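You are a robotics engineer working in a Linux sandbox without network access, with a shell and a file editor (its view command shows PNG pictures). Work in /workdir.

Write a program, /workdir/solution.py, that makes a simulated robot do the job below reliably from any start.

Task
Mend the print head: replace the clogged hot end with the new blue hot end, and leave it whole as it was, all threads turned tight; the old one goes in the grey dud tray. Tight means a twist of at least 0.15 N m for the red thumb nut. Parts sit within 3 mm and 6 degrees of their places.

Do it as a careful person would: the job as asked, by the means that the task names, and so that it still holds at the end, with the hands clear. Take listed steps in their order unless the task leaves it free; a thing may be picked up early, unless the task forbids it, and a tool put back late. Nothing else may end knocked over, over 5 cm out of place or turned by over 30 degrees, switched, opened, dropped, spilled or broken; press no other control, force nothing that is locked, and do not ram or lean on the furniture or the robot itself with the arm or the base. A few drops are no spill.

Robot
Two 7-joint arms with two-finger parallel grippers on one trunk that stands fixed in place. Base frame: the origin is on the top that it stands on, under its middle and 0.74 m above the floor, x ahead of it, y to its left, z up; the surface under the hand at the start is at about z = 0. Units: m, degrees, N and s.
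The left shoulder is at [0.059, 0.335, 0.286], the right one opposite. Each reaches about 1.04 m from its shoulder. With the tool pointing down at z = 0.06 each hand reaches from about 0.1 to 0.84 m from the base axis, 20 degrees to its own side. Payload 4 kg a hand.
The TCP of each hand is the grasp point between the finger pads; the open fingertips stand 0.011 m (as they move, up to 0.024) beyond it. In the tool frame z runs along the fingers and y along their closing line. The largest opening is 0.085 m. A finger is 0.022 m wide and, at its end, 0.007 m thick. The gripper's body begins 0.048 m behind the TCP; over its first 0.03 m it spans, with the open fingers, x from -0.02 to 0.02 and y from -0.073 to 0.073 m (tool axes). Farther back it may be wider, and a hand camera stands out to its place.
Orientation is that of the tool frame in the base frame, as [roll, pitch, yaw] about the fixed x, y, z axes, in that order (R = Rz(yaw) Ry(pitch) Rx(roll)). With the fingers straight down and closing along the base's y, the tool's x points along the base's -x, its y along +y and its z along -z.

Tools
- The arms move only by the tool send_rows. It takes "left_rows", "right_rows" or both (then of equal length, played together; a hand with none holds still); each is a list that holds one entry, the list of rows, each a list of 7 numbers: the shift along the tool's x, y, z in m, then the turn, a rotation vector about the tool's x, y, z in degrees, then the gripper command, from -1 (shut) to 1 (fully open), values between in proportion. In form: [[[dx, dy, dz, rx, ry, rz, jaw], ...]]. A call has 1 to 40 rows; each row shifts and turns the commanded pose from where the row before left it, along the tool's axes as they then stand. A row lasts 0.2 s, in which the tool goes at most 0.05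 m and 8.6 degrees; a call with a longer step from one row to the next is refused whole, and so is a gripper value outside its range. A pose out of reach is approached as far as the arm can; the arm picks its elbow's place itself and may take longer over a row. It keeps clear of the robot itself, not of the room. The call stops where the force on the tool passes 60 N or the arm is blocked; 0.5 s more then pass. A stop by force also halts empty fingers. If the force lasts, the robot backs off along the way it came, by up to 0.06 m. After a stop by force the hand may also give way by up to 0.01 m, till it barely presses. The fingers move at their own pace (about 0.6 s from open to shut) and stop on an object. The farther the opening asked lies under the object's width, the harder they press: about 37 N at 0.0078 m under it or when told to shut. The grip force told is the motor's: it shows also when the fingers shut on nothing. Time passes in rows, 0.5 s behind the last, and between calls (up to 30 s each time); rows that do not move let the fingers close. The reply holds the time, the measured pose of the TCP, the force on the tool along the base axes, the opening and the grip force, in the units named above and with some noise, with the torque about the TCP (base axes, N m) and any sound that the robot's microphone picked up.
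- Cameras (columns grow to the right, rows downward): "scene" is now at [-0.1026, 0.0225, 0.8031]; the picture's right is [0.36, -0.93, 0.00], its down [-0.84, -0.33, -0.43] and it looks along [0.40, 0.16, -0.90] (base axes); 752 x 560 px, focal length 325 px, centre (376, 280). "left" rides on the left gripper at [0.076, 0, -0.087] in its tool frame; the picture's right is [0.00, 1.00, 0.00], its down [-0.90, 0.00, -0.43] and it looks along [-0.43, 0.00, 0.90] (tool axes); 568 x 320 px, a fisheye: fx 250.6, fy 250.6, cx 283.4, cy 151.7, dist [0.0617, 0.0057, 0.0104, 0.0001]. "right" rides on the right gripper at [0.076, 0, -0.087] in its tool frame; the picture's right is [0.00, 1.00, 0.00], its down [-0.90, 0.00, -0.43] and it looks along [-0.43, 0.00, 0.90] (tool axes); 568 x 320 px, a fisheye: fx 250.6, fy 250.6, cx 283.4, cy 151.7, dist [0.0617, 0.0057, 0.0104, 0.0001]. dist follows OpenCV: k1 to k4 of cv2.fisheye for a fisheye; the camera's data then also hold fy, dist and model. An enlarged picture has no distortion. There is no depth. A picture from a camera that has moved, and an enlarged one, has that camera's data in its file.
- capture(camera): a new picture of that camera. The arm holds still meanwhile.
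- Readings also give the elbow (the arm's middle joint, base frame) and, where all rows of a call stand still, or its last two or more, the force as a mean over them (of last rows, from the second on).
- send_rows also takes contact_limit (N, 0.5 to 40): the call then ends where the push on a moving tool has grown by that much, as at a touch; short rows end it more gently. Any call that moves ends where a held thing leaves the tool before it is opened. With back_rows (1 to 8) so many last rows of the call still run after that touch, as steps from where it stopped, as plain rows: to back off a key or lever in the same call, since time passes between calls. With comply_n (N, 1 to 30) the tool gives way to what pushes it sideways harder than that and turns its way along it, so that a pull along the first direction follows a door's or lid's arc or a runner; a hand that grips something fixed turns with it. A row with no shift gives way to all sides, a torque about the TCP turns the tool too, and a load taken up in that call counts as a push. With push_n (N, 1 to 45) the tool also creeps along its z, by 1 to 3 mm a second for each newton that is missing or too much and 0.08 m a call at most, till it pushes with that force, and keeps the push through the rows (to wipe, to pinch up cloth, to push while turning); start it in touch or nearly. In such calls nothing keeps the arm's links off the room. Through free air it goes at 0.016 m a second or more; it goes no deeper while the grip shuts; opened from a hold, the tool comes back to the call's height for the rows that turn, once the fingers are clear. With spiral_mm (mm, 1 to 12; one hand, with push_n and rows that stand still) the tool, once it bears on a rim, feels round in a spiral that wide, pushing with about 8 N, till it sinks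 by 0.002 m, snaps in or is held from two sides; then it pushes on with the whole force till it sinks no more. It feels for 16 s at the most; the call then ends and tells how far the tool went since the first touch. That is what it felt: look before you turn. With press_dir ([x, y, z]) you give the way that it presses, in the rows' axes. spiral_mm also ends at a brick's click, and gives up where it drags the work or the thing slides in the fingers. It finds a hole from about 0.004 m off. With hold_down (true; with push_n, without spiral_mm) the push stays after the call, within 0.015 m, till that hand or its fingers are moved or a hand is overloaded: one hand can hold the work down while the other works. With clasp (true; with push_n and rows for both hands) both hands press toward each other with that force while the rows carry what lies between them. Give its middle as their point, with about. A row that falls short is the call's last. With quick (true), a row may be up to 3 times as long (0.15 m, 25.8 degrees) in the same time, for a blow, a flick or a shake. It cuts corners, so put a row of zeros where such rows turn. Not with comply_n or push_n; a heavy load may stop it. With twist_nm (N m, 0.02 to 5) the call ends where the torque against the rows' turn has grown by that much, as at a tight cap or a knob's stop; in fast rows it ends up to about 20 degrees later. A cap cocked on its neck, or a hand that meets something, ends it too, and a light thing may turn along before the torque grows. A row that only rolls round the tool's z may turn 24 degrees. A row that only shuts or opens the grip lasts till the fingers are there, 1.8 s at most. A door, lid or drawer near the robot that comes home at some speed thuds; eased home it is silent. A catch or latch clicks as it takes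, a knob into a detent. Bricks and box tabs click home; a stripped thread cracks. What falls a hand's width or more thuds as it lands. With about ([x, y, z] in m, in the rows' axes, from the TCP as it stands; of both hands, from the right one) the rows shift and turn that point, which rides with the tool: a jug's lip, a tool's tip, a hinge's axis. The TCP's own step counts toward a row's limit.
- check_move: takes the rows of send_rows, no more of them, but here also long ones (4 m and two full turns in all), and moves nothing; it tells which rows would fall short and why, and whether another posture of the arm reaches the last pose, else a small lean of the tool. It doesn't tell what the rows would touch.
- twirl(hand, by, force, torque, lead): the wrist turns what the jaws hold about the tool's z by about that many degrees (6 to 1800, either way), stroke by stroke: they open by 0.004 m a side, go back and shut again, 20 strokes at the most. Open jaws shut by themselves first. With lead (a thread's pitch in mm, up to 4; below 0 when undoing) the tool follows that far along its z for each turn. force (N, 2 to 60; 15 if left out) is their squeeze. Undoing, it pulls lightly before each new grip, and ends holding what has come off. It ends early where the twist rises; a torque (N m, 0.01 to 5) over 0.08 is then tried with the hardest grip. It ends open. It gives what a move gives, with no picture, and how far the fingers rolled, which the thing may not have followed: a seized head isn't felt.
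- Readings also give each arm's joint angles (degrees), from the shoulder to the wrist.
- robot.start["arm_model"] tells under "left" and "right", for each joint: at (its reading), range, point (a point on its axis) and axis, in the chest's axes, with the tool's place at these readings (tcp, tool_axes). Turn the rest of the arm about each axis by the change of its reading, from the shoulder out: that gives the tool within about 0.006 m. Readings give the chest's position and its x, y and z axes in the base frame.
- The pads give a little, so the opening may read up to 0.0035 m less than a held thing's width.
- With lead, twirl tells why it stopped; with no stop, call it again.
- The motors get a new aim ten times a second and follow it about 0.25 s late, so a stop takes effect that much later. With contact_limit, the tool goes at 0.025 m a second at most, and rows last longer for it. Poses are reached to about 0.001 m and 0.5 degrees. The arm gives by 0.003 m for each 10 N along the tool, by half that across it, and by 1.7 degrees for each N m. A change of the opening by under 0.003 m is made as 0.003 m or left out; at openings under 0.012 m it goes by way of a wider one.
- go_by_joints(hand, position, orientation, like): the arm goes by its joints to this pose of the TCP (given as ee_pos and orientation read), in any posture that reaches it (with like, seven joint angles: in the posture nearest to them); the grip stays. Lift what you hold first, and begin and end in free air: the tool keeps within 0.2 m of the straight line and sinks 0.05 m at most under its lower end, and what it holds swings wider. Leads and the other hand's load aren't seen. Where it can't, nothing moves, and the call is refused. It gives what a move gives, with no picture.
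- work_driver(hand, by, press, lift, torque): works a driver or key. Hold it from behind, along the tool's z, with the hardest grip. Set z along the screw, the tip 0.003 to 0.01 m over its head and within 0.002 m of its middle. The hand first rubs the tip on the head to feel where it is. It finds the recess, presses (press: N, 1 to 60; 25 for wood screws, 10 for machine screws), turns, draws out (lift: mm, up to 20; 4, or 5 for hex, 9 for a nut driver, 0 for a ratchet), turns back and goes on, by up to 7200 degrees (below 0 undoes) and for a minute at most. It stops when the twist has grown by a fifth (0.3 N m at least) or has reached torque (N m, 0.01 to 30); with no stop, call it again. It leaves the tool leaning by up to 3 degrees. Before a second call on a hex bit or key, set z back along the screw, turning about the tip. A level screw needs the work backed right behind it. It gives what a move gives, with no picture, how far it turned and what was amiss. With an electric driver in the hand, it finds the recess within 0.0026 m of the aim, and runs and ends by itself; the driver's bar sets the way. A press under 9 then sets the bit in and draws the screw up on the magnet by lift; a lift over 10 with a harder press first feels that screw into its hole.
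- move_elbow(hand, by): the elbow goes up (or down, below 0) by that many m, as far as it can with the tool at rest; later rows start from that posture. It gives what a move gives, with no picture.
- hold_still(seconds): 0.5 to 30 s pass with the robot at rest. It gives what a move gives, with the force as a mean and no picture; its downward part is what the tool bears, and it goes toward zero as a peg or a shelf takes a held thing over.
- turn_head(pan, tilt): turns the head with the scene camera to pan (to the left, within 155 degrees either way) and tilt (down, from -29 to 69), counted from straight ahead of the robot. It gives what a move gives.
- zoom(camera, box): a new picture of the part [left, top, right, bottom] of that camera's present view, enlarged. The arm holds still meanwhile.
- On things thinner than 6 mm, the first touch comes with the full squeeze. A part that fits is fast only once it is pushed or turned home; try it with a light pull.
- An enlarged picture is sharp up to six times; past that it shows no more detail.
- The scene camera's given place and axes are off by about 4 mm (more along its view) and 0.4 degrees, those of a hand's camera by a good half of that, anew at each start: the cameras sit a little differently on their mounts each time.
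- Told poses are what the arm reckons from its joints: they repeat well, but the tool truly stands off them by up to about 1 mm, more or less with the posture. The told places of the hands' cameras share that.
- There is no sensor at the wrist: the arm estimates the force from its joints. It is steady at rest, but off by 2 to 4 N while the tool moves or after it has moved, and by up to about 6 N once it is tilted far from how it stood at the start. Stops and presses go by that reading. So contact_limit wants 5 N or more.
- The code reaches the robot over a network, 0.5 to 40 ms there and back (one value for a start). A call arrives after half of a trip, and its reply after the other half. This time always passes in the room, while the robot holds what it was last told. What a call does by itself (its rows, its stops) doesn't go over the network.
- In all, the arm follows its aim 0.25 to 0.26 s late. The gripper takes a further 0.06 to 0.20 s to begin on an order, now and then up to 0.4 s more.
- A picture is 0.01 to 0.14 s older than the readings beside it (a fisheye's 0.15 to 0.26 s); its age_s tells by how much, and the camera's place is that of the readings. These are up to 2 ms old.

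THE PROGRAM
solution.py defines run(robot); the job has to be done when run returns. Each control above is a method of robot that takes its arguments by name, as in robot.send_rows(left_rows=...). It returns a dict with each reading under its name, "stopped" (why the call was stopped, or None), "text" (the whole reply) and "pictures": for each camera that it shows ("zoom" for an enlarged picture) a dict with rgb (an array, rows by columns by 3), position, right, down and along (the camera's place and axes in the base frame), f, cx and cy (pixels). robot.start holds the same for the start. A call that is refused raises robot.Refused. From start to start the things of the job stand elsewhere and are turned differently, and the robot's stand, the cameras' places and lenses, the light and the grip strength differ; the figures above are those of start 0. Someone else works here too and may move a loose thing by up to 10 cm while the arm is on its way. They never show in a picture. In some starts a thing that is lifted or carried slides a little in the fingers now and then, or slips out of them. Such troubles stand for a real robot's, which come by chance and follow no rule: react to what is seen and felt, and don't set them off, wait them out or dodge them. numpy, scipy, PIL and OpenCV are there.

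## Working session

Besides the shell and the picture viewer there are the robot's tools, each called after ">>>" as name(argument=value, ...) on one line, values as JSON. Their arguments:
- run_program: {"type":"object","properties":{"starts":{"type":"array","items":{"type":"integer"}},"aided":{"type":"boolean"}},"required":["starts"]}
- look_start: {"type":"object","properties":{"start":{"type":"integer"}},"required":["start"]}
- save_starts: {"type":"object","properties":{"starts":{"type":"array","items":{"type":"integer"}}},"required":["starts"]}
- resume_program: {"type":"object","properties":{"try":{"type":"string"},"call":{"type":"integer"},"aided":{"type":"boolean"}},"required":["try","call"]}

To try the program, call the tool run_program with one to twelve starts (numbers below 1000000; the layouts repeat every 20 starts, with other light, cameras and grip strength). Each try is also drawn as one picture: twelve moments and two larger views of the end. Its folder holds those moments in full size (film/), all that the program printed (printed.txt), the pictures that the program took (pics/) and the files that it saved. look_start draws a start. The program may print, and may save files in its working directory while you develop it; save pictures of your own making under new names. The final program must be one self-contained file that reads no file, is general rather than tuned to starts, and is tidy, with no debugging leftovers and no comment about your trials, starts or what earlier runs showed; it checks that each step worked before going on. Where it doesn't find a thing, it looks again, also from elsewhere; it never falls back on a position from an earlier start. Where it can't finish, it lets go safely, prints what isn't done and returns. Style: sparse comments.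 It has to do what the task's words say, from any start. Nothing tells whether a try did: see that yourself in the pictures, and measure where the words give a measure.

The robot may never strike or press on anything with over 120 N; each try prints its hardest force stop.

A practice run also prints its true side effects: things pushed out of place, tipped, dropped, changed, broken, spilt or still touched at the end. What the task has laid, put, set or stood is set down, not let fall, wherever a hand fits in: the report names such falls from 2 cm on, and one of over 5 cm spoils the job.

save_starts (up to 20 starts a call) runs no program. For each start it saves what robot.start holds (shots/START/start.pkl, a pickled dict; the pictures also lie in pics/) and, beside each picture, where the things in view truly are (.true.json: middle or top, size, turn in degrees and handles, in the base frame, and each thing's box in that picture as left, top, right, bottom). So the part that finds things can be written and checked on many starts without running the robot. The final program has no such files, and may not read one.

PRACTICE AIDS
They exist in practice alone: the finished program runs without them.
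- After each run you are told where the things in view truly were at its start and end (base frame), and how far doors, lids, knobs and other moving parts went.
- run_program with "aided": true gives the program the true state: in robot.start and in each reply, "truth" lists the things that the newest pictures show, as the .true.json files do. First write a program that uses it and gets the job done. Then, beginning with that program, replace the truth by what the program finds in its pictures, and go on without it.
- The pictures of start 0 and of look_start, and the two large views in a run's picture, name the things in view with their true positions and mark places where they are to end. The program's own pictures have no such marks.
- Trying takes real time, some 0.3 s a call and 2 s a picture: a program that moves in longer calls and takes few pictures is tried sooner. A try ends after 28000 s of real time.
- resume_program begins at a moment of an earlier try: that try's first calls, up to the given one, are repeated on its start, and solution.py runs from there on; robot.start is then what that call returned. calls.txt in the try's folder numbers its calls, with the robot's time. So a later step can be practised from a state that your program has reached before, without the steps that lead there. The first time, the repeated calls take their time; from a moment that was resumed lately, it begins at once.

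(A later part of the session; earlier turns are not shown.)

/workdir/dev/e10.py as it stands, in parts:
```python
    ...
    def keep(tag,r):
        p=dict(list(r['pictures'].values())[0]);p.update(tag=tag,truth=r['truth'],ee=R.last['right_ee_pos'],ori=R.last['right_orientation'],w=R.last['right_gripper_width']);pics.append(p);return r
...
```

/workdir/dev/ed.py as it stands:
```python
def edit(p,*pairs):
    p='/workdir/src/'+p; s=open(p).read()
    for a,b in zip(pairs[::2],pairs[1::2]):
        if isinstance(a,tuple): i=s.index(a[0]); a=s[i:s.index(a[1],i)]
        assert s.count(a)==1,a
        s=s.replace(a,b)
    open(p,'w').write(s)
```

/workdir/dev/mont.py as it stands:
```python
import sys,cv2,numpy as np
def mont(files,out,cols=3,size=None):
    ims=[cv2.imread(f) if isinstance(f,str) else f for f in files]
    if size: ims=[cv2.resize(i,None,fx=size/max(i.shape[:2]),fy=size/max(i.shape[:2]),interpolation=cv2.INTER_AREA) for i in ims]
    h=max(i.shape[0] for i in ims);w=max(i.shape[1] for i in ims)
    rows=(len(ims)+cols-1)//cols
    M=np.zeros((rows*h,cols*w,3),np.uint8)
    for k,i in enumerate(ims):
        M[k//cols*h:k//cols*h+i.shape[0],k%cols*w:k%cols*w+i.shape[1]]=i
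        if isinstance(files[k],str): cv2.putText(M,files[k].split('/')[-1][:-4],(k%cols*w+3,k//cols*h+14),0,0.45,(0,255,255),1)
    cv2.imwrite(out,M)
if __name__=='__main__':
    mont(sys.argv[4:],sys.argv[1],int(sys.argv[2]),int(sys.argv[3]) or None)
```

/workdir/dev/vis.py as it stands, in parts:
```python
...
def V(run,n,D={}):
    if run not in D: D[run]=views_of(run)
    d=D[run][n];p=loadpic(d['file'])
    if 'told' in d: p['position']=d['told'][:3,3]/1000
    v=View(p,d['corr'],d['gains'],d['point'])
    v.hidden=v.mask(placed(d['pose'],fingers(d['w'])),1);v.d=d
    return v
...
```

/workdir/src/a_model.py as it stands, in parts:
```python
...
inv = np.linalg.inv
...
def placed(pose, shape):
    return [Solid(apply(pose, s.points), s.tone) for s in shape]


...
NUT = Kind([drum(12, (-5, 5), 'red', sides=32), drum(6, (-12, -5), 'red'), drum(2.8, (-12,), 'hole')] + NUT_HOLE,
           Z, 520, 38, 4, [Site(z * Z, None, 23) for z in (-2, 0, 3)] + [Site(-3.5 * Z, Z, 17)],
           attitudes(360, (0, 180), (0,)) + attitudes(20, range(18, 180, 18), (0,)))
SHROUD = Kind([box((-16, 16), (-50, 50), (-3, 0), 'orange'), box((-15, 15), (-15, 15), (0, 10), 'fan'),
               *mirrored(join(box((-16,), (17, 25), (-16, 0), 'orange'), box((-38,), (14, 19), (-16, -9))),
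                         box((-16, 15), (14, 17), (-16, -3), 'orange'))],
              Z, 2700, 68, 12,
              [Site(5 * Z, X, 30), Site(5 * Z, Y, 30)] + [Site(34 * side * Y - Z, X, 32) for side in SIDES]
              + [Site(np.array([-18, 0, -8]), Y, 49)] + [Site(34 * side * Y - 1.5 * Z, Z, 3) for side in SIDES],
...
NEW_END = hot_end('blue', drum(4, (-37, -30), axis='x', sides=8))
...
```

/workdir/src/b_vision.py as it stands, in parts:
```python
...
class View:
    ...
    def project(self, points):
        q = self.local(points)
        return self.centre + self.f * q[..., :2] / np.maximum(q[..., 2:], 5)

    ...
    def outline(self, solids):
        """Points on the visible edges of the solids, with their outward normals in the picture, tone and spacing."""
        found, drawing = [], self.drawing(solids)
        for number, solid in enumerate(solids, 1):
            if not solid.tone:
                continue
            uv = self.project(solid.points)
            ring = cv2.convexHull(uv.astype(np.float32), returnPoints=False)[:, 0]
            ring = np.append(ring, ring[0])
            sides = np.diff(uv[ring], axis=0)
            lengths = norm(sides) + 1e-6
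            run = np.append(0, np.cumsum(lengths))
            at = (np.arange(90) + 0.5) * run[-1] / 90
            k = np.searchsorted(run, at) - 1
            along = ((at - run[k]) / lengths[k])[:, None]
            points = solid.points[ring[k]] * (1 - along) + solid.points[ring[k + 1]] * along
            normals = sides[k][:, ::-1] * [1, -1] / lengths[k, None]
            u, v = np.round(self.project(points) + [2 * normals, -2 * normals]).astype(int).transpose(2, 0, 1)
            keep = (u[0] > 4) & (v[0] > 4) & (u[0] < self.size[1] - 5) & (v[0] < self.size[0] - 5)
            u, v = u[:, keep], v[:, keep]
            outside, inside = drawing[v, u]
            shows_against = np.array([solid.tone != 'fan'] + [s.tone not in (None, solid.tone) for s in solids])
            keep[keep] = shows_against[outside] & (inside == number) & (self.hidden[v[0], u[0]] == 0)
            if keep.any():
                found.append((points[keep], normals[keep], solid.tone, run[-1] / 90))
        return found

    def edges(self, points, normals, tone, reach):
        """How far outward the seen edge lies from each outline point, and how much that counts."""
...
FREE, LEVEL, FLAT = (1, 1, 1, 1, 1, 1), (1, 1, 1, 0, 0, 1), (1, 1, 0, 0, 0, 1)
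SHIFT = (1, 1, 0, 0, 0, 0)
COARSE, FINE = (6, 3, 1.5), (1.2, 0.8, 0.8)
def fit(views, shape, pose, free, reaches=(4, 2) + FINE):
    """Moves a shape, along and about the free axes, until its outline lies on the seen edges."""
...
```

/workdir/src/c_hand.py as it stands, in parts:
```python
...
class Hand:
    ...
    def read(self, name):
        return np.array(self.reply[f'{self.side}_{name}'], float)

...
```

```bash
cd /workdir && sed -n 330,600p src/d_job.py
```

```text
        lowest = min(points[:, 2].min(), apply(pose, gripper(self.grip.opening))[:, 2].min())
        middle = (points.min(axis=0) + points.max(axis=0)) / 2
        return aim_at(np.array([*(spot[:2] - middle[:2]), level - lowest]), yaw, pitch)

    def lower(self, aim):
        self.hand.touch(raised(aim, -6), 2.5)
        self.release()

    def park(self, wanted_pitch):
        hand, terrain, level = self.hand, self.terrain(), self.height(MAT_TOP)
        spots = terrain.free_spots(level, self.held.kind.room, hand.aim)
        for pitch, spot, turn in itertools.product((wanted_pitch, wanted_pitch * 0.8, 0), spots, (0, 90, -90, 180)):
            aim = self.aim_down(spot, level, hand.aim[3] + turn, pitch)
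            points = apply(tool(aim), gripper(self.grip.opening))
            if terrain.clearance(points, 6) > -1 and abs(aim[3] - easy_yaw(aim)) < 160 \
                    and hand.can_reach([raised(aim, 40), aim]):
                self.travel(aim)
                return self.lower(aim)
        raise Trouble('there is no free spot on the mat')

    def set_aside(self, part):
        grip, pitch = self.levelling_grip(part)
        self.pick(part, grip)
        self.park(pitch)

    def recover(self):
        """Gets the hand empty and the arm at ease."""
        if self.held and self.hand.loaded:
            self.park(self.grip.aim[4])
        elif self.held:
            spot = (self.hand.pose @ self.in_hand)[:3, 3]
            self.clutter.append(drum(50, (0, spot[2] + 15), at=spot[:2]))
            self.held.last_seen, self.held = spot - 25 * Z, None
        self.hand.unwind()

    def insert(self, part, seat, yaw):
        hand, entry = self.hand, part.kind.entry

        def aim_for(nudge):
            turn = self.yaw_for(heading(seat[:3, 0])) if yaw is None else yaw
            return aim_at(apply(seat, [*nudge, 0]) - apply(facing(turn), self.in_hand[:3, 3]), turn)

        if self.look_at_held() > 4:
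            raise Trouble(f'the {part.name} does not sit well in the fingers')
        hover = self.travel(aim_for((0, 0)))[2]
        if self.look_at_held() > 1.3:
            raise Trouble(f'the {part.name} has slid in the fingers')
        aim = aim_for((0, 0))
        hand.settle(raised(aim, hover - aim[2]))
        if hand.touch(raised(aim, entry + 3), 4):
            raise Trouble(f'the {part.name} met something on its way in')
        for aim in map(aim_for, NUDGES):
            if hand.aim[2] < aim[2] + entry + 2:
                hand.move([raised(hand.aim, aim[2] + entry + 3 - hand.aim[2])], 4)
            hand.settle(raised(aim, entry + 3))
            if hand.touch(raised(aim, -4), 1.5) and hand.aim[2] < aim[2] + 0.45 * entry:
                return
        raise Trouble(f'the {part.name} does not go in')

    def is_aside(self, part):
        footprint = part.points() * [1, 1, 0] + self.height(MAT_TOP) * Z
        return self.terrain(without=part).clearance(footprint, 4) > -1

    def is_seated(self, part):
        error = inv(self.head @ part.seat) @ part.pose
        return norm(error[:3, 3]) < 2.2 and norm(turn_of(error)) < 4.5

    def is_on_stud(self, nut):
        error = (inv(self.head @ nut.seat) @ nut.pose)[:3, 3]
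        return norm(error[:2]) < 4 and -2 < error[2] < THREAD_LENGTH + 2 and nut.tilt(nut.pose) < 15

    def is_loose(self, nut):
        return nut in self.undone and self.turns_on(nut) > 0.8 * THREAD_ANGLE

    def is_in_tray(self, part):
        return self.tray_holds(part.points())

    def round_nut(self, nut):
        """Puts the open fingers round a nut on its stud, their tips just above the fan."""
        point = np.array([*nut.pose[:2, 3], self.height(69.3) + fingertip(23)])
        if norm(self.hand.aim[:3] - point) > 8:
            aim = aim_at(point, easy_yaw(point))
            self.hand.settle(self.travel(aim, 32), 0.5)
            if self.hand.touch(aim, 4):
                raise Trouble(f'the fingers met something on the way to the {nut.name}')
        self.hand.settle(np.array([*point, self.hand.aim[3], 0, 0]), 0.6)

    def spin(self, nut, angle):
        """Runs a nut along the free part of its thread, in long strokes of the wrist."""
        hand, strokes = self.hand, int(abs(angle) / 320) + 1
        self.round_nut(nut)
        for _ in range(strokes):
            hand.roll(hand.wrist - angle / strokes / 2)
            self.round_nut(nut)
            hand.grip(20 if angle > 0 else 17)
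            if hand.width < 20.5:
                raise Trouble(f'the {nut.name} is not between the fingers')
            hand.roll(angle / strokes, THREAD_PITCH)
            hand.grip(32)
        hand.roll(hand.wrist)

    def turns_on(self, nut):
        """The angle by which a nut on its stud is short of its seat."""
        return (nut.pose[2, 3] - (self.head @ nut.seat)[2, 3]) / THREAD_PITCH * 360

    def unscrew(self, nut):
        self.spin(nut, min(max(self.turns_on(nut), 0) - THREAD_ANGLE + 20, -90))
        for _ in range(2):
            self.round_nut(nut)
            report = self.hand.twirl(-540)
            self.undone.add(nut)
            if 'come off' in report:
                self.hand.grip(0)
                aim = self.hand.aim
                pose = frame([*aim[:2], aim[2] - fingertip(23) + 4])
                self.take_hold(nut, Grip(aim, None, 23, 39, 0, False), pose)
                return self.park(0)
        raise Trouble(f'the {nut.name} does not come off')

    def tighten(self, nut):
        self.undone.discard(nut)
        if self.turns_on(nut) > 600:
            self.spin(nut, self.turns_on(nut) - 300)
        stops = 0
        for _ in range(8):
            self.round_nut(nut)
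            stops = stops + 1 if 'rose to the torque' in self.hand.twirl(720, torque=TIGHT) else 0
            if stops == 2:
                break
        else:
            raise Trouble(f'the {nut.name} does not turn tight')
        nut.pose[2, 3] = self.feel_top(nut) - 5
        if self.turns_on(nut) > 360:
            self.unscrew(nut)
            raise Trouble(f'the {nut.name} went tight before it was down')
        self.tight.add(nut)

    def take_off(self, part):
        if part.kind is NUT and self.is_on_stud(part) and not self.is_loose(part):
            self.unscrew(part)
        else:
            self.set_aside(part)

    def discard(self, part):
        self.survey()
        if self.tray is None:
            raise Trouble('the dud tray is not in sight')
        grip = self.exact_grip(part)
        if not grip:
            return self.set_aside(part)
        self.pick(part, grip)
        yaws = [self.yaw_for(heading(self.tray[:3, 1]) + turn) for turn in (0, 180)]
        aim = min((self.aim_down(self.tray[:3, 3], self.height(TRAY_FLOOR), yaw, 0) for yaw in yaws),
                  key=lambda aim: abs(aim[3] - self.hand.aim[3]))
        self.travel(aim)
        view = self.view(apply(self.tray, 30 * Z), 70)
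        view.hidden |= view.mask(placed(self.hand.pose @ self.in_hand, part.kind.shape), 4)
        if view.share('grey', placed(self.tray, TRAY)) < 0.8:
            raise Trouble('the dud tray has been moved')
        self.lower(aim)

    def install(self, part):
        grip = self.exact_grip(part)
        if not grip or not self.is_aside(part):
            return self.set_aside(part)
        self.find_posts(self.nuts, STANDOFF, 0)
        self.pick(part, grip)
        self.insert(part, self.head @ part.seat, None)
        self.release()

    def screw_on(self, nut):
        if not self.is_on_stud(nut):
            grip = self.exact_grip(nut)
            if not grip or not self.is_aside(nut):
                return self.set_aside(nut)
            self.find_posts([nut], STUD, 70)
            self.pick(nut, grip)
            seat = frame(THREAD_LENGTH * Z) @ self.head @ nut.seat
            self.insert(nut, seat, easy_yaw(seat[:3, 3]))
            self.hand.roll(150, THREAD_PITCH)
            self.release()
            self.hand.grip(32)
            nut.pose = frame(-150 / 360 * THREAD_PITCH * Z) @ seat
        self.tighten(nut)

    def persist(self, step):
        """Repeats a step until it reports success."""
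        self.setbacks = 0
        for _ in range(TRIES):
            try:
                self.recover()
                if step():
                    return
            except (Trouble, self.robot.Refused) as trouble:
                print(f'Trying again: {trouble}')
                self.setbacks += 1
        raise Unfinished

    def free_stud(self, nut):
        """A nut that was lost on the way may lie under the shroud, and has to wait till that is off."""
        if nut in self.undone and self.setbacks > 2 and (nut.pose is None or nut.pose[2, 3] < self.height(50)):
            return True
        return self.achieve(nut, self.is_aside, self.take_off)

    def achieve(self, part, done, act):
        self.locate(part)
        if done(part):
            return True
        act(part)
        return False

    def prepare(self):
        if self.idle_hand.aim[1] < 430:
            self.idle_hand.move([np.array([340, 500, 380, self.idle_hand.aim[3], 0, 0])], within=8)
        self.find_head()
        self.survey()
        return True

    def steps(self):
        yield 'find the print head', self.prepare
        for nut in self.nuts:
            yield f'take off the {nut.name}', functools.partial(self.free_stud, nut)
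        plan = [('set the {} aside', part, self.is_aside, self.take_off) for part in [self.shroud] + self.nuts]
        plan += [('put the {} in the dud tray', self.old, self.is_in_tray, self.discard)]
        plan += [('fit the {}', part, self.is_seated, self.install) for part in (self.new, self.shroud)]
        plan += [('screw the {} tight', nut, self.tight.__contains__, self.screw_on) for nut in self.nuts]
        plan += [('leave the {} in the dud tray', self.old, self.is_in_tray, self.discard)]
        for words, part, done, act in plan:
            yield words.format(part.name), functools.partial(self.achieve, part, done, act)

    def withdraw(self):
        """Sets down whatever is held, where it is if nowhere else, and lifts the hand clear."""
        with contextlib.suppress(Trouble, self.robot.Refused):
            self.recover()
        with contextlib.suppress(Trouble, self.robot.Refused):
            if self.hand.loaded:
                self.lower(raised(self.hand.aim, -self.hand.aim[2]))
        with contextlib.suppress(Trouble, self.robot.Refused):
            if self.head is not None:
                self.travel(aim_at(apply(self.mat, [0, -40, 260]), -90), 85)


def run(robot):
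    job = Job(robot)
    steps = list(job.steps())
    with contextlib.suppress(Unfinished):
        while steps:
            job.persist(steps[0][1])
            steps.pop(0)
    job.withdraw()
    print('Not done: ' + '; '.join(words for words, _ in steps) if steps else 'The print head is mended.')
```

```bash
cd /workdir && cat dev/held.py dev/vis.py dev/hook.py dev/build.py dev/drops.py; diff src_c3/b_vision.py src/b_vision.py | head -150
```

```text
exec(open('/workdir/dev/vis.py').read())
import re
for r in sorted(glob.glob('/workdir/runs/0[12]*')):
    run=r.split('/')[-1]
    if not any(run.startswith(a) for a in sys.argv[1:]): continue
    L=open(r+'/log.txt').read().split('\n'); kind=None; out=[]
    for l in L:
        if ' insert ' in l and '!!' not in l and '=insert' not in l:
            kind=SHROUD if 'shroud' in l else NUT if 'nut' in l else NEW_END; inh=None; out.append('|'+l.split()[3][:3])
        if '=look_at_held' in l:
            v=V(run,int(l.split()[0])); inh=v.d['in_hand'] if inh is None else inh
            before=v.d['pose']@inh; free=SHIFT if kind is NUT else LEVEL if kind is SHROUD else FLAT
            P=fit([v],kind.shape,before,free,(3,1.5)+FINE); sk=skin(kind.shape,4)
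            out.append('%.1f(%s c%.1f)'%(norm(apply(P,sk)-apply(before,sk)).mean(),l.split()[3][:3],v.contrast(placed(P,kind.shape))))
            inh=inv(v.d['pose'])@P
    print(run,*out)
import sys,json,glob,pickle,time
sys.path.insert(0,'/workdir/dev')
from mont import mont
for f in sorted(glob.glob('/workdir/src/[a-z]_*.py')): exec(open(f).read())
np.set_printoptions(precision=2,suppress=True,linewidth=200)
def loadpic(path):
    p=json.load(open(path[:-4]+'.json'))
    p=dict(p);p['rgb']=cv2.imread(path)[...,::-1].copy()
    return p
def views_of(run):
    D=pickle.load(open(f'/workdir/runs/{run}/views.pkl','rb'))
    fs=sorted(glob.glob(f'/workdir/runs/{run}/pics/*_zoom.png'),key=lambda f:int(f.split('/')[-1].split('_')[0]))
    return {d['n']:dict(d,file=f) for d,f in zip(D[::-1],fs[::-1])}
def V(run,n,D={}):
    if run not in D: D[run]=views_of(run)
    d=D[run][n];p=loadpic(d['file'])
    if 'told' in d: p['position']=d['told'][:3,3]/1000
    v=View(p,d['corr'],d['gains'],d['point'])
    v.hidden=v.mask(placed(d['pose'],fingers(d['w'])),1);v.d=d
    return v
def draw(v,solids,img=None,gain=1.0,col=(0,255,255),crop=None,size=400):
    img=np.clip(v.rgb[...,::-1]*gain,0,255).astype(np.uint8).copy() if img is None else img
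    k=1;o=np.zeros(2)
    if crop:
        c=v.project(np.vstack([s.points for s in solids]).mean(0));h=crop*v.mm;k=size/2/h;o=c-h
        img=cv2.warpAffine(img,np.array([[k,0,-o[0]*k],[0,k,-o[1]*k]]),(size,size),flags=cv2.INTER_CUBIC)
    if col:
      for s in solids:
        h=cv2.convexHull(((v.project(s.points)-o)*k).astype(np.float32))
        cv2.polylines(img,[np.round(h*16).astype(np.int32)],True,col,1,cv2.LINE_AA,4)
    return img
def tones(v,*names):
    return (np.clip(np.dstack([v.tone(n) if n else np.zeros(v.size) for n in (list(names)+[None]*3)[:3][::-1]]),0,1)*255).astype(np.uint8)
def pstr(T):
    e=Rotation.from_matrix(T[:3,:3]).as_euler('ZYX',degrees=True)
    return '%7.2f %7.2f %6.2f ypr %6.1f %5.1f %5.1f'%(*T[:3,3],*e)


# ---------------------------------------------------------------- dev hook (practice only)
import time as _time, pickle as _pickle, traceback as _tb, os as _os, base64 as _b64
np.set_printoptions(precision=2, suppress=True, linewidth=220)
_S = dict(truth={}, clock=0, n=0, t0=_time.time(), job=None, views=[], depth=0)
_OPT = dict()
_STATE = None
def _log(*a):
    with open('log.txt', 'a') as f:
        print('%4d %5.0f' % (_S['n'], _S['clock']), ' ' * _S['depth'], *a, file=f)
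def _p(T):
    if T is None: return 'None'
    e = Rotation.from_matrix(T[:3, :3]).as_euler('ZYX', degrees=True)
    return '%.1f %.1f %.1f ypr %.1f %.1f %.1f' % (*T[:3, 3], *e)
def _s(v):
    if isinstance(v, Part): return v.name
    if isinstance(v, Grip): return 'grip%s o%d c%.1f' % (v.aim.round(1), v.opening, v.cost)
    if isinstance(v, np.ndarray): return _p(v) if v.shape == (4, 4) else str(v.round(1))
    if isinstance(v, (tuple, list)): return '(' + ', '.join(map(_s, v[:3])) + ')'
    if isinstance(v, (float, np.floating)): return '%.2f' % v
    if isinstance(v, (View, Solid, Kind)): return '.'
    return str(v)[:60]
class _Robot:
    def __init__(s, r): s._r = r; s.start = r.start; s.Refused = r.Refused
    def __getattr__(s, name):
        def f(**kw):
            _S['n'] += 1
            try: rep = getattr(s._r, name)(**kw)
            except s.Refused as e:
                _log('REFUSED', name, str(e)[:200]); raise
            _S['clock'] = rep.get('clock', _S['clock'])
            t = rep.get('truth')
            if t:
                t = t.get('things', t) if isinstance(t, dict) else t
                _S['truth'] = t
            skip = ('clock', 'left_', 'right_', 'chest', 'head pan')
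            ex = ' | '.join(l for l in rep['text'].split('\n') if not l.startswith(skip) and 'allow' not in l)
            if name == 'go_by_joints': _log('>> joints', rep['right_ee_pos'], rep['right_orientation'], rep['right_joint angles'], ex[:100])
            if name == 'twirl' or (name == 'send_rows' and ('sound' in ex or 'short' in ex or (rep['stopped'] and 'contact_limit' not in kw) or 'left the' in ex)):
                _log('>>', name, rep['right_ee_pos'], rep['right_gripper_width'], rep['right_wrist_force'], ex[:200].replace('the twist at the wrist ', ''))
            return rep
        return f
_NAMES = {'left nut': 'red thumb nut', 'right nut': 'red thumb nut', 'fan shroud': 'orange fan shroud', 'clogged hot end': 'clogged hot end', 'new hot end': 'new blue hot end'}
def _truth(part, pose):
    c = [t for t in _S['truth'] if t['name'] == _NAMES[part.name] and 'centre' in t]
    if not c: return 'no truth'
    if pose is None: return 'T ' + str([(t['centre'], t['yaw'], t['tilt']) for t in c])
    mid = apply(pose, (part.skin.min(0) + part.skin.max(0)) / 2)
    t = min(c, key=lambda t: norm(np.array(t['centre']) * 1000 - mid))
    return 'err %s Tyaw %s Ttilt %s' % ((mid - np.array(t['centre']) * 1000).round(1), wrap(t['yaw'] + 90), t['tilt'])
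def _wrap(cls, name, after=None, quiet=False):
    g = getattr(cls, name)
    def f(self, *a, **k):
        t = _time.process_time()
        if not quiet: _log(name, ' '.join(map(_s, a)))
        _S['depth'] += 1
        try: r = g(self, *a, **k)
        except Trouble as e:
            _log('!!', name, e); raise
        finally: _S['depth'] -= 1
        if after: _log(' =' + name, after(self, r, *a), 'cpu %.0f' % (_time.process_time() - t) if _time.process_time() - t > 3 else '')
        return r
    setattr(cls, name, f)
_wrap(Bench, 'spot_head', lambda s, r: _p(r) + ' gains ' + str(s.gains), True)
_wrap(Bench, 'calibrate', lambda s, r, v: 'corr ' + _p(s.correction) + ' head ' + _p(s.head) + ' ' + _truth(s.nuts[0], s.nuts[0].pose), True)
_wrap(Bench, 'feel_top', lambda s, r, n: '%.2f' % r, True)
_wrap(Bench, 'find_posts', lambda s, r, *a: 'rel ' + _p(inv(s.mat) @ s.head), True)
_wrap(Bench, 'survey', lambda s, r, *a: 'tray ' + _p(s.tray) + ' clutter ' + str([c.points.mean(0)[:2].round().tolist() for c in s.clutter]), True)
_wrap(Bench, 'locate', lambda s, r, p: p.name + ' ' + _p(p.pose) + ' ' + _truth(p, p.pose), True)
_wrap(Bench, 'inspect', lambda s, r, p, pt, e: _s(pt) + ' ' + str(_S.pop('scores', '')) + (' NONE ' + _truth(p, None) if r is None else ''), True)
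_wrap(Job, 'look_at_held', lambda s, r: '%.2f inhand %s %s c%.2f' % (r, _p(DOWN @ s.in_hand), _truth(s.held, s.hand.pose @ s.in_hand), _S.get('contrast', -1)), True)
_wrap(Job, 'pick', lambda s, r, *a: 'w %.1f j%s' % (s.hand.width, s.hand.read('joint angles').round()))
_wrap(Job, 'insert', lambda s, r, p, seat, y: 'dz %.2f' % (s.hand.pose @ s.in_hand - seat)[2, 3])
_wrap(Job, 'lower', lambda s, r, aim: '%s at %s j%s' % (_s((s.hand.aim - aim)[:3]), _s(aim), s.hand.read('joint angles').round()), True)
for _n in ('unscrew', 'tighten', 'spin', 'set_aside', 'withdraw'): _wrap(Job, _n)
_rec = recognise
def recognise(views, kind, guesses):
    r = _rec(views, kind, guesses); _S.setdefault('scores', []).append('%d:%.2f' % (len(guesses), r[1])); _S['raw'] = r[0]
    _S['scores'].append('z%.1f p%.0f r%.0f' % (r[0][2, 3], *Rotation.from_matrix(r[0][:3, :3]).as_euler('ZYX', degrees=True)[1:]))
    return r
_con = View.contrast
def _contrast(s, solids):
    r = _con(s, solids); _S['contrast'] = r
    if solids[0].tone in ('bright', 'plain'): _log('post', solids[0].points.mean(0).round(2), 'c%.2f' % r)
    return r
View.contrast = _contrast
_view = Bench.view
def _viewf(s, point, radius):
    v = _view(s, point, radius)
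    _S['views'].append(dict(n=_S['n'], told=v.told, corr=s.correction, gains=s.gains, point=point, pose=s.hand.pose, w=s.hand.width, truth=_S['truth'], head=s.head, in_hand=s.in_hand))
    _pickle.dump(_S['views'], open('views.pkl', 'wb'))
    return v
Bench.view = _viewf
_persist = Job.persist
def _save(s):
    d = {k: getattr(s, k) for k in ('correction', 'gains', 'mat', 'head', 'tray', 'leaflet_foot')}
    d['clutter'] = [c.points for c in s.clutter]; d['poses'] = [p.pose for p in s.parts]; d['tight'] = [s.parts.index(n) for n in s.tight]; d['posture'] = s.hand.posture; d['undone'] = [s.parts.index(n) for n in s.undone]
    d['mount'] = s.hand.mount; d['opening'] = s.hand.opening; d['lens'] = {k: v for k, v in s.hand.lens.items() if k != 'rgb'}; d['step'] = _S['step']
    _pickle.dump(d, open('state%d_call%d.pkl' % (_S['step'], _S['n']), 'wb'))
def _persistf(s, step):
    _S['step'] = _S.get('step', -1) + 1
    if _STATE and _S['step'] < _STATE['step']: return
    if _S['step'] > _OPT.get('last', 99): raise Unfinished
    _log('#### step', _S['step'], 'real %.0f' % (_time.time() - _S['t0'])); _save(s)
    return _persist(s, step)
Job.persist = _persistf
_init = Job.__init__
def _initf(s, robot):
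    if _STATE:
        robot.start = dict(robot.start, pictures={k: dict(_STATE['lens'], rgb=np.zeros((320, 568, 3), np.uint8)) for k in ('left', 'right')})
    _init(s, robot); _S['job'] = s
    if _STATE:
        for k in ('correction', 'gains', 'mat', 'head', 'tray', 'leaflet_foot'): setattr(s, k, _STATE[k])
        s.clutter = [Solid(c, None) for c in _STATE['clutter']]; s.tight = {s.parts[i] for i in _STATE['tight']}; s.undone = {s.parts[i] for i in _STATE.get('undone', [0, 1])}; s.hand.posture = _STATE.get('posture', np.array([-2.2, 19.6, -39.1, 87.4, 12.5, 77.4, 142.1]))
        for p, q in zip(s.parts, _STATE['poses']): p.pose = q
        s.hand.mount = _STATE['mount']; s.hand.opening = _STATE['opening']
Job.__init__ = _initf
_run = run
def run(robot):
    if _STATE: _S['n'] = _STATE['call']
    try: _run(_Robot(robot))
    except Exception:
        _log(_tb.format_exc()); print(_tb.format_exc()[-700:])
    _log('end real %.0f' % (_time.time() - _S['t0']))
"""build.py final | build.py dev [state.pkl] [extra.py ...] [key=value ...]"""
import sys,glob,pickle,base64,re
src=''.join(open(f).read() for f in sorted(glob.glob('/workdir/src/[a-z]_*.py')))
if sys.argv[1]=='dev':
    src+=open('/workdir/dev/hook.py').read()
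    for a in sys.argv[2:]:
        if a.endswith('.pkl'):
            d=pickle.load(open(a,'rb'));d['call']=int(re.search(r'call(\d+)',a).group(1))
            src+='\n_STATE=_pickle.loads(_b64.b64decode(%r))\n'%base64.b64encode(pickle.dumps(d));print('resume at call',d['call'])
        elif a.endswith('.py'): src+='\n'+open(a).read()
        else:
            k,v=a.split('=');src+='\n_OPT[%r]=%s\n'%(k,v)
open('/workdir/solution.py','w').write(src);compile(src,'solution.py','exec');print(len(src.split('\n')),'lines')

import random as _random
_move = Hand.move
def _movef(self, aims, step=40, within=2.0):
    job = _S['job']
    if self.loaded and step == 25:
        rng = _S.setdefault('rng', _random.Random(int(job.head[1, 3] * 1000)))
        done = _S.setdefault('drops', {})
        dist = [norm((a[:3] - job.head[:3, 3])[:2]) for a in aims]
        if done.get(_S['step'], 0) < _OPT.get('drops', 1) and min(dist) < 70 and _S['step'] in _OPT.get('at', range(20)):
            done[_S['step']] = done.get(_S['step'], 0) + 1
            lim = rng.choice(_OPT.get('lim', [60, 85, 120]))
            ks = [k for k, d in enumerate(dist) if d < max(lim, min(dist) + 1)]
            k = rng.choice(ks)
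            rows = self.rows(aims[:k + 1], step, 7.5)
            jaw = (self.width + 6) / 42.5 - 1
            rows[-1][6] = jaw
            self.loaded = False
            self.send(rows + [[0] * 6 + [jaw]] * 2)
            _log('DROP', job.held.name, 'at', _p(inv(job.head) @ self.pose @ job.in_hand))
            self.loaded = True
            self.grip(0)
            self.loaded = False
            raise Trouble('injected drop, width %.1f' % self.width)
    return _move(self, aims, step, within)
Hand.move = _movef
if _OPT.get('notight'):
    Job.tighten = lambda self, nut: self.tight.add(nut)
69,73c69,80
<             hue = (g - b) / np.maximum(r - b, 1)
<             warm = ramp((r - np.minimum(g, b)) / (r + 12), 0.36, 0.14) * (1 - ramp(hue, 0.46, 0.08))
<             orange = ramp(hue, 0.125, 0.06)
<             # A nut's glossy flank mirrors the mat and looks dark orange.
<             return warm * (orange if name == 'orange' else 1 - orange * ramp(g, 34, 8))
---
>             hue, depth = (g - 1.06 * b) / np.maximum(r - b, 1), (r - np.minimum(g, b)) / (r + 12)
>             beyond_red = ramp(hue, 0.11, 0.06)
>             if name == 'orange':
>                 return ramp(depth, 0.36, 0.14) * beyond_red * (1 - ramp(hue, 0.41, 0.08))
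>             # A nut's glossy flank mirrors the mat and shows as a thin, dark orange band.
>             orange = self.tone('orange')
>             flank = cv2.morphologyEx(orange, cv2.MORPH_TOPHAT, np.ones(self.disc(4).shape)) * (1 - ramp(g, 34, 8))
>             return np.minimum(ramp(depth, 0.26, 0.1) * (1 - beyond_red) + flank, 1)
>         if name == 'burnt':
>             r, g, b = cv2.split(cv2.GaussianBlur(self.rgb, (0, 0), 0.2 * self.mm))
>             hue = (g - 1.06 * b) / np.maximum(r - b, 1)
>             return ramp((r - g) / (r + 3), 0.125, 0.06) * ramp(hue, 0.11, 0.06) * (1 - ramp(hue, 0.44, 0.08))
78c85
<         if name == 'plain':
---
>         if name in ('plain', 'fan'):
89c96
<         return self.stripes(np.log(r + g + b + 30))
---
>         return self.stripes(np.log(r + g + b + 30)) * (1 - ramp((b - r) / (b + 30), 0.3, 0.1))
124a132,142
>     def drawing(self, solids):
>         """For each pixel, the number (from 1) of the solid that shows there."""
>         drawing = self.mask([])
>         for k in np.argsort([-norm(self.local(s.points.mean(axis=0))) for s in solids]):
>             self.paint(drawing, solids[k], int(k) + 1)
>         return drawing
> 
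>     @staticmethod
>     def showing(solids, drawing, tone):
>         return np.array([0] + [s.tone == tone for s in solids], np.uint8)[drawing]
> 
126,129c144,146
<         """Points on the visible silhouette, with their outward normals in the picture, tone and spacing."""
<         found = []
<         body = self.mask(solids) | self.hidden
<         for solid in solids:
---
>         """Points on the visible edges of the solids, with their outward normals in the picture, tone and spacing."""
>         found, drawing = [], self.drawing(solids)
>         for number, solid in enumerate(solids, 1):
143,145c160,165
<             u, v = np.round(self.project(points) + 2 * normals).astype(int).T
<             keep = (u > 3) & (v > 3) & (u < self.size[1] - 4) & (v < self.size[0] - 4)
<             keep[keep] = body[v[keep], u[keep]] == 0
---
>             u, v = np.round(self.project(points) + [2 * normals, -2 * normals]).astype(int).transpose(2, 0, 1)
>             keep = (u[0] > 4) & (v[0] > 4) & (u[0] < self.size[1] - 5) & (v[0] < self.size[0] - 5)
>             u, v = u[:, keep], v[:, keep]
>             outside, inside = drawing[v, u]
>             shows_against = np.array([solid.tone != 'fan'] + [s.tone not in (None, solid.tone) for s in solids])
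>             keep[keep] = shows_against[outside] & (inside == number) & (self.hidden[v[0], u[0]] == 0)
175,181c195,197
<         names = sorted({s.tone for s in solids if s.tone})
<         labels = self.mask([])
<         for solid in sorted(solids, key=lambda s: -norm(self.local(s.points.mean(axis=0)))):
<             self.paint(labels, solid, names.index(solid.tone) + 1 if solid.tone else 255)
<         shares, weights = [], []
<         for k, name in enumerate(names, 1):
<             drawn, patches = labels == k, self.patches(name)
---
>         drawing, shares, weights = self.drawing(solids), [], []
>         for name in {s.tone for s in solids} - {None, 'fan'}:
>             drawn, patches = self.showing(solids, drawing, name) > 0, self.patches(name)
188c204
<             weights.append(np.count_nonzero(drawn) ** 0.4)
---
>             weights.append(np.count_nonzero(drawn) ** 0.4 * (0.6 if name == 'fins' else 1))
222c238,245
< def crossings(views, kind):
---
> def crossing(pair, pixels):
>     """Where the rays through a pixel of each of two views meet, and by how much they miss each other."""
>     (a, b), (p, q) = (view.ray(pixel) for view, pixel in zip(pair, pixels)), (view.pose[:3, 3] for view in pair)
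>     s, t = np.linalg.lstsq(np.column_stack([a, -b]), q - p, rcond=None)[0]
>     return (p + s * a + q + t * b) / 2, norm(p + s * a - q - t * b)
> 
> 
> def sightings(pair, kind):
225,234c248,261
<     rays = [[view.ray(middle) for middle, area, _ in view.blobs((view.tone(tone) > 0.5) > view.hidden, 30, bridge)
<              if 0.15 < area / kind.area < 3] for view in views]
<     origins = [view.pose[:3, 3] for view in views]
<     found = []
<     for a, b in itertools.product(*rays):
<         s, t = np.linalg.lstsq(np.column_stack([a, -b]), origins[1] - origins[0], rcond=None)[0]
<         p, q = origins[0] + s * a, origins[1] + t * b
<         if norm(p - q) < 12 and -15 < p[2] < 110:
<             found.append((p + q) / 2)
<     return found
---
>     middles = [[middle for middle, area, _ in view.blobs((view.tone(tone) > 0.5) > view.hidden, 30, bridge)
>                 if 0.15 < area / kind.area < 3] for view in pair]
>     found = [crossing(pair, pixels) for pixels in itertools.product(*middles)]
>     return [point for point, miss in found if miss < 12 and -15 < point[2] < 110]
> 
> 
> def guesses_at(pair, kind, point):
>     """Poses in all attitudes that would be sighted at this point."""
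>     for attitude in kind.attitudes:
>         pose = frame(point) @ attitude
>         solids = placed(pose, kind.shape)
>         areas = [cv2.findNonZero(view.showing(solids, view.drawing(solids), solids[0].tone)) for view in pair]
>         if all(area is not None for area in areas):
>             yield frame(point - crossing(pair, [area[:, 0].mean(axis=0) for area in areas])[0]) @ pose
239c266
<     for keep, reaches in ((14, COARSE), (2, (2,) + FINE), (1, ())):
---
>     for keep, reaches in ((24, COARSE), (3, COARSE[:2] + FINE), (1, ())):
```

```bash
cd /workdir && cat > dev/h2.py <<'EOF'
exec(open('/workdir/dev/vis.py').read())
run=sys.argv[1]
L=open('/workdir/runs/'+run+'/log.txt').read().split('\n'); kind=None; ims=[]
for l in L:
    if ' insert ' in l and '!!' not in l and '=insert' not in l:
        kind=SHROUD if 'shroud' in l else NUT if 'nut' in l else NEW_END; inh=None
    if '=look_at_held' in l:
        v=V(run,int(l.split()[0])); inh=v.d['in_hand']
        P=v.d['pose']@inh
        S=placed(P,kind.shape)
        img=np.clip(v.rgb[...,::-1]*1.3,0,255).astype(np.uint8).copy()
        img[v.hidden>0]//=2
        for pts,nr,tone,sp in v.outline(S):
            miss,w=v.edges(pts,nr,tone,0.8)
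            for uv,ww in zip(v.project(pts),w):
                cv2.circle(img,tuple(np.round(uv).astype(int)),2,(0,255,0) if ww>0.1 else (0,0,255) if tone!='fins' else (255,255,0),-1)
        ims.append(cv2.resize(img,(500,int(500*img.shape[0]/img.shape[1]))))
h=max(i.shape[0] for i in ims)
ims=[cv2.copyMakeBorder(i,0,h-i.shape[0],0,0,0) for i in ims][:6]
cv2.imwrite('/workdir/v/a.png',np.vstack([np.hstack(ims[:3]),np.hstack(ims[3:6])]))
EOF
python dev/h2.py 017_start0
```

```text
(no output)
```

View /workdir/v/a.png

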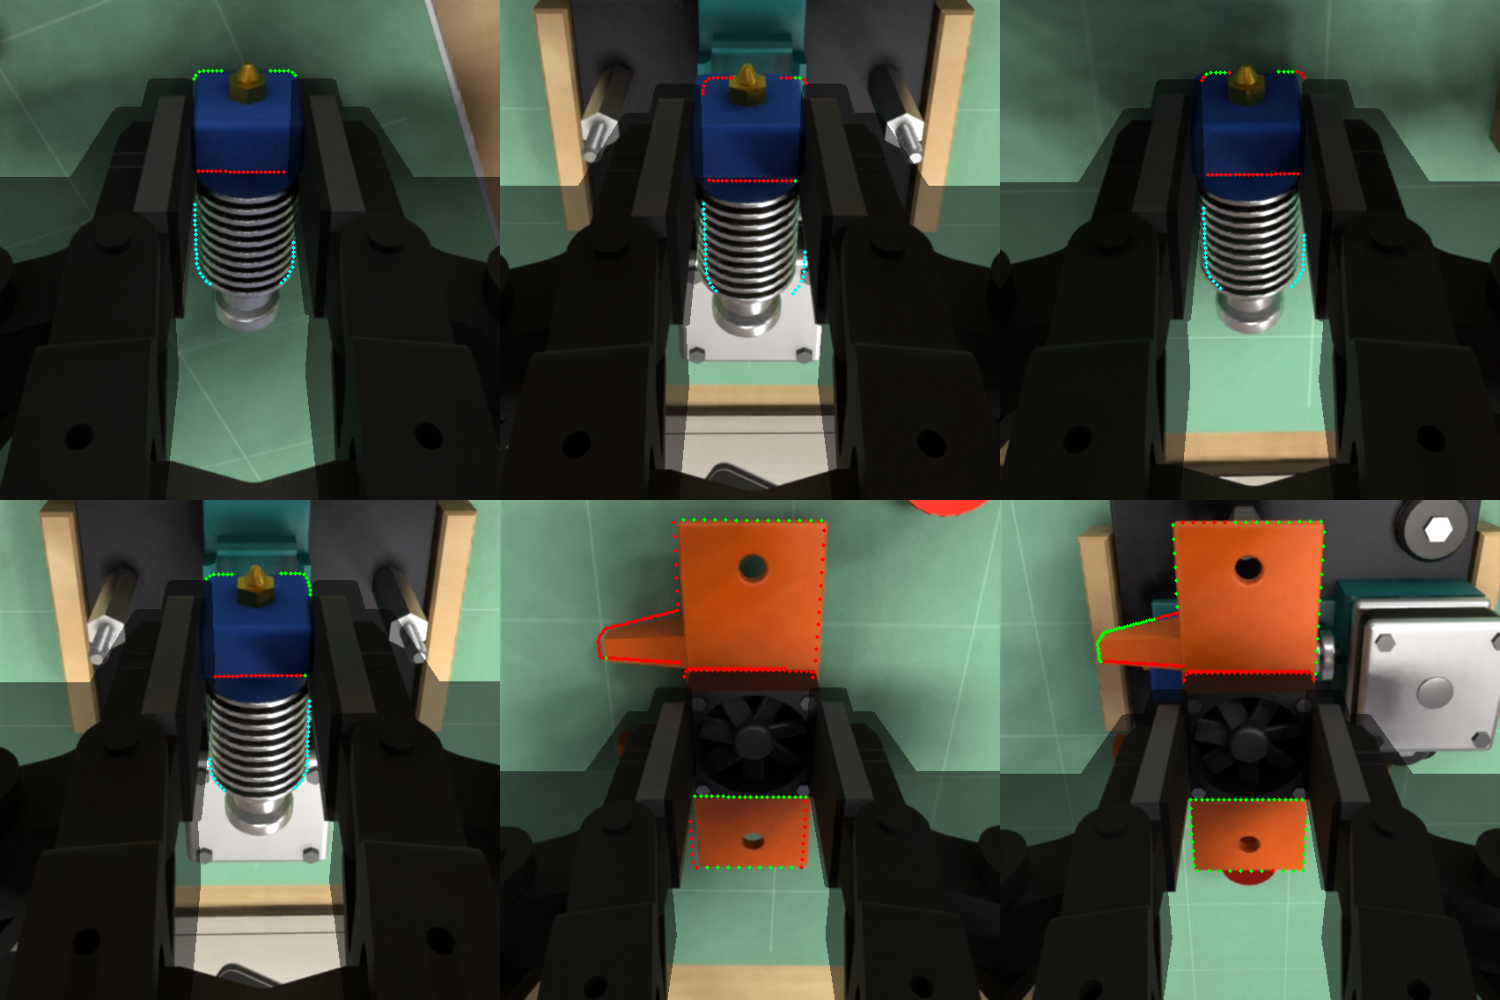

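```bash
cd /workdir && cat dev/rec.py dev/ed.py && python - <<'EOF'
exec(open('dev/ed.py').read())
edit('b_vision.py',"""            shows_against = np.array([solid.tone != 'fan'] + [s.tone not in (None, solid.tone) for s in solids])
            keep[keep] = shows_against[outside] & (inside == number) & (self.hidden[v[0], u[0]] == 0)
""","""            keep[keep] = ((outside == 0) | (solid.tone == 'hole')) & (inside == number) & (self.hidden[v[0], u[0]] == 0)
""",
"""            if not solid.tone:
                continue""","""            if solid.tone in (None, 'fan'):
                continue""")
EOF
python dev/held.py 017 018 020
```

```text
"""offline inspect on recorded cases"""
exec(open('/workdir/dev/cases.py').read().split("if __name__")[0])
from multiprocessing import Pool
def tpose(t):
    k=KINDS[t['name']]; sk=np.vstack([s.points for s in k.shape]); mid=(sk.min(0)+sk.max(0))/2
    return frame(np.array(t['centre'])*1000,t['yaw']+90)@frame(-mid)
class Stop(Exception): pass
def one(ic):
    i,(run,ns,name,t)=ic; vs=[V(run,n) for n in ns]; d=vs[0].d
    b=Bench.__new__(Bench); b.head=b.mat=d['head']; b.tray=None; b.clutter=[]; b.leaflet_foot=180; b.parts=[]
    for u in d['truth']:
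        if u['name']=='grey dud tray': b.tray=frame([*(np.array(u['centre'][:2])*1000),b.mat[2,3]],u['yaw']+90)
        if u['name'] in KINDS and 'centre' in u:
            seat={'red':(0,40*np.sign(u['centre'][1]*1000-b.head[1,3]),69),'ora':(0,0,57)}.get(u['name'][:3],(0,0,41))
            p=Part(u['name'],KINDS[u['name']],seat); b.parts.append(p)
            if u is t or u==t: part=p
            else: p.pose=frame((0,0,b.mat[2,3]))@tpose(u)
    it=iter(vs); sc=[]
    def look(*a):
        try: return next(it)
        except StopIteration: raise Stop
    b.look_from=look
    global recognise
    rec=recognise
    def r2(*a):
        r=rec(*a); sc.append(round(float(r[1]),2)); r2.last=r[0]; return r
    recognise=r2; t0=time.process_time(); r2.last=None
    try: P=b.inspect(part,d['point'],None); note=''
    except Stop: P=r2.last; note='MORE'
    recognise=rec
    if P is None: return i,run,name[:7],t['tilt'],'NONE',sc
    sk=part.skin; e=apply(P,(sk.min(0)+sk.max(0))/2)-np.array(t['centre'])*1000-[0,0,b.mat[2,3]]
    tilt=between(P[:3,2],Z)
    if part.kind.axis[0]: bad=norm(e)>3.5
    else: bad=norm(e)>3 or abs(tilt-t['tilt'])>6
    return i,run,name[:7],t['tilt'],'BAD' if bad else 'ok',sc,round(tilt),e.round(1),note,round(time.process_time()-t0),P
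if __name__=='__main__':
    C=list(enumerate(pickle.load(open('v/cases%s.pkl'%sys.argv[1],'rb'))))
    if len(sys.argv)>2: C=[c for c in C if str(c[0]) in sys.argv[2:] or any(a in c[1][2] for a in sys.argv[2:] if not a.isdigit())]
    with Pool(2) as P: R=P.map(one,C,1)
    pickle.dump(R,open('v/rec.pkl','wb'))
    for r in R:
        if r[4]!='ok' or r[8] or len(R)<12: print(*r[:10])
    for k in sorted({r[2] for r in R}):
        S=[r for r in R if r[2]==k and r[4]=='ok']
        if S: print(k,len(S),'scores',np.percentile([r[5][-1] for r in S],[0,25,50]),'cpu',max(r[9] for r in S))
def edit(p,*pairs):
    p='/workdir/src/'+p; s=open(p).read()
    for a,b in zip(pairs[::2],pairs[1::2]):
        if isinstance(a,tuple): i=s.index(a[0]); a=s[i:s.index(a[1],i)]
        assert s.count(a)==1,a
        s=s.replace(a,b)
    open(p,'w').write(s)
017_start0 |new 0.5(0.5 c1.0) 2.0(1.5 c1.0) |new 1.5(1.5 c1.0) 0.2(0.5 c1.0) |fan 1.3(1.0 c0.7) 0.6(0.4 c0.7) |lef 1.2(1.1 c1.0) 0.3(0.7 c0.6) |rig 2.0(2.0 c1.0) 0.1(0.8 c0.6)
017_start10 |new 0.1(0.1 c1.0) |new 0.5(0.4 c1.0) 1.9(1.9 c1.0) |new 1.0(0.9 c1.0) 0.3(0.4 c1.0) |fan 1.0(0.4 c0.7) 0.5(0.4 c0.7) |lef 0.3(0.3 c1.0) 0.5(1.0 c0.5) |lef 0.4(0.4 c1.0) 0.0(0.2 c0.5) |rig 0.6(0.5 c1.0) 0.4(0.8 c0.6)
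017_start3 |new 0.2(0.1 c1.0) 2.5(2.4 c1.0) |new 0.5(0.4 c1.0) 0.4(0.1 c1.0) |fan 1.5(1.4 c0.6) 0.3(0.5 c0.7) |lef 2.5(2.5 c1.0) 0.2(0.3 c0.6) |rig 1.8(2.0 c1.0) 0.1(0.3 c0.6)
017_start7 |new 0.4(0.4 c1.0) 1.9(2.5 c1.0) |new 0.5(0.5 c1.0) 0.4(0.1 c1.0) |fan 0.8(0.8 c0.7) 3.6(1.0 c0.7) |fan 0.5(0.4 c0.7) 0.7(0.9 c0.7) |fan 1.1(1.1 c0.7) 0.4(0.6 c0.7) |lef 1.1(1.0 c1.0) 0.2(0.4 c0.4) |rig 1.2(1.0 c1.0) 0.3(0.6 c0.5)
018_start25 |new 0.5(0.5 c1.0) 0.0(0.0 c1.0) |fan 1.0(0.9 c0.7) 0.2(0.2 c0.7) |lef 0.9(0.9 c1.0) 0.1(0.0 c0.7) |rig 1.2(1.1 c1.0) 0.1(0.0 c0.8)
018_start28
018_start31
018_start37 |new 0.2(0.1 c1.0) 0.6(0.6 c1.0) |fan 1.0(0.9 c0.8) 0.2(0.2 c0.8) |lef 0.8(0.7 c1.0) 0.1(0.0 c0.5) |rig 0.2(0.1 c1.0) 0.0(0.0 c0.7)
020_start22
020_start26 |new 0.3(0.3 c1.0) |new 0.4(0.3 c1.0) 0.2(0.1 c1.0) |fan 1.0(0.9 c0.7) |fan 0.6(0.6 c0.7) |fan 1.2(1.2 c0.8) 0.8(0.8 c0.7) |lef 0.4(0.3 c1.0) |lef 0.5(0.5 c1.0) 0.0(0.0 c0.5) |rig 0.9(0.8 c1.0)
020_start28
020_start31 |new 0.6(0.6 c1.0) |new 0.4(0.3 c1.0) |new 0.5(0.5 c1.0) 1.0(1.0 c1.0) |new 0.4(0.4 c1.0) |new 0.5(0.4 c1.0) 0.1(0.0 c1.0) |fan 1.1(1.0 c0.8) |fan 1.1(1.1 c0.8) 0.9(0.9 c0.7) |fan 1.4(1.3 c0.8) |fan 1.2(1.1 c0.8) 0.9(0.8 c0.7)
```

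```bash
cd /workdir && cat > dev/h2.py <<'EOF'
exec(open('/workdir/dev/vis.py').read())
ims=[]
for a in sys.argv[1:]:
  run,kinds=a.split(':')
  L=open('/workdir/runs/'+run+'/log.txt').read().split('\n'); kind=None
  for l in L:
    if ' insert ' in l and '!!' not in l and '=insert' not in l:
        kind=SHROUD if 'shroud' in l else NUT if 'nut' in l else NEW_END; inh=None; name=l
    if '=look_at_held' in l and any(k in name for k in kinds.split(',')):
        v=V(run,int(l.split()[0])); inh=v.d['in_hand'] if inh is None else inh
        before=v.d['pose']@inh; free=SHIFT if kind is NUT else LEVEL if kind is SHROUD else FLAT
        P=fit([v],kind.shape,before,free,(3,1.5)+FINE); inh=inv(v.d['pose'])@P
        S=placed(P,kind.shape)
        img=np.clip(v.rgb[...,::-1]*1.3,0,255).astype(np.uint8).copy()
        img[v.hidden>0]//=2
        for pts,nr,tone,sp in v.outline(S):
            miss,w=v.edges(pts,nr,tone,0.8)
            for uv,ww in zip(v.project(pts),w):
                cv2.circle(img,tuple(np.round(uv).astype(int)),2,(0,255,0) if ww>0.1 else (255,0,255) if tone!='fins' else (255,255,0),-1)
        ims.append(cv2.resize(img,(400,400)))
ims=ims[:12]; ims+=[ims[0]*0]*(-len(ims)%4)
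cv2.imwrite('/workdir/v/a.png',np.vstack([np.hstack(ims[k:k+4]) for k in range(0,len(ims),4)]))
EOF
python dev/h2.py 017_start7:shroud,nut
```

```text
(no output)
```

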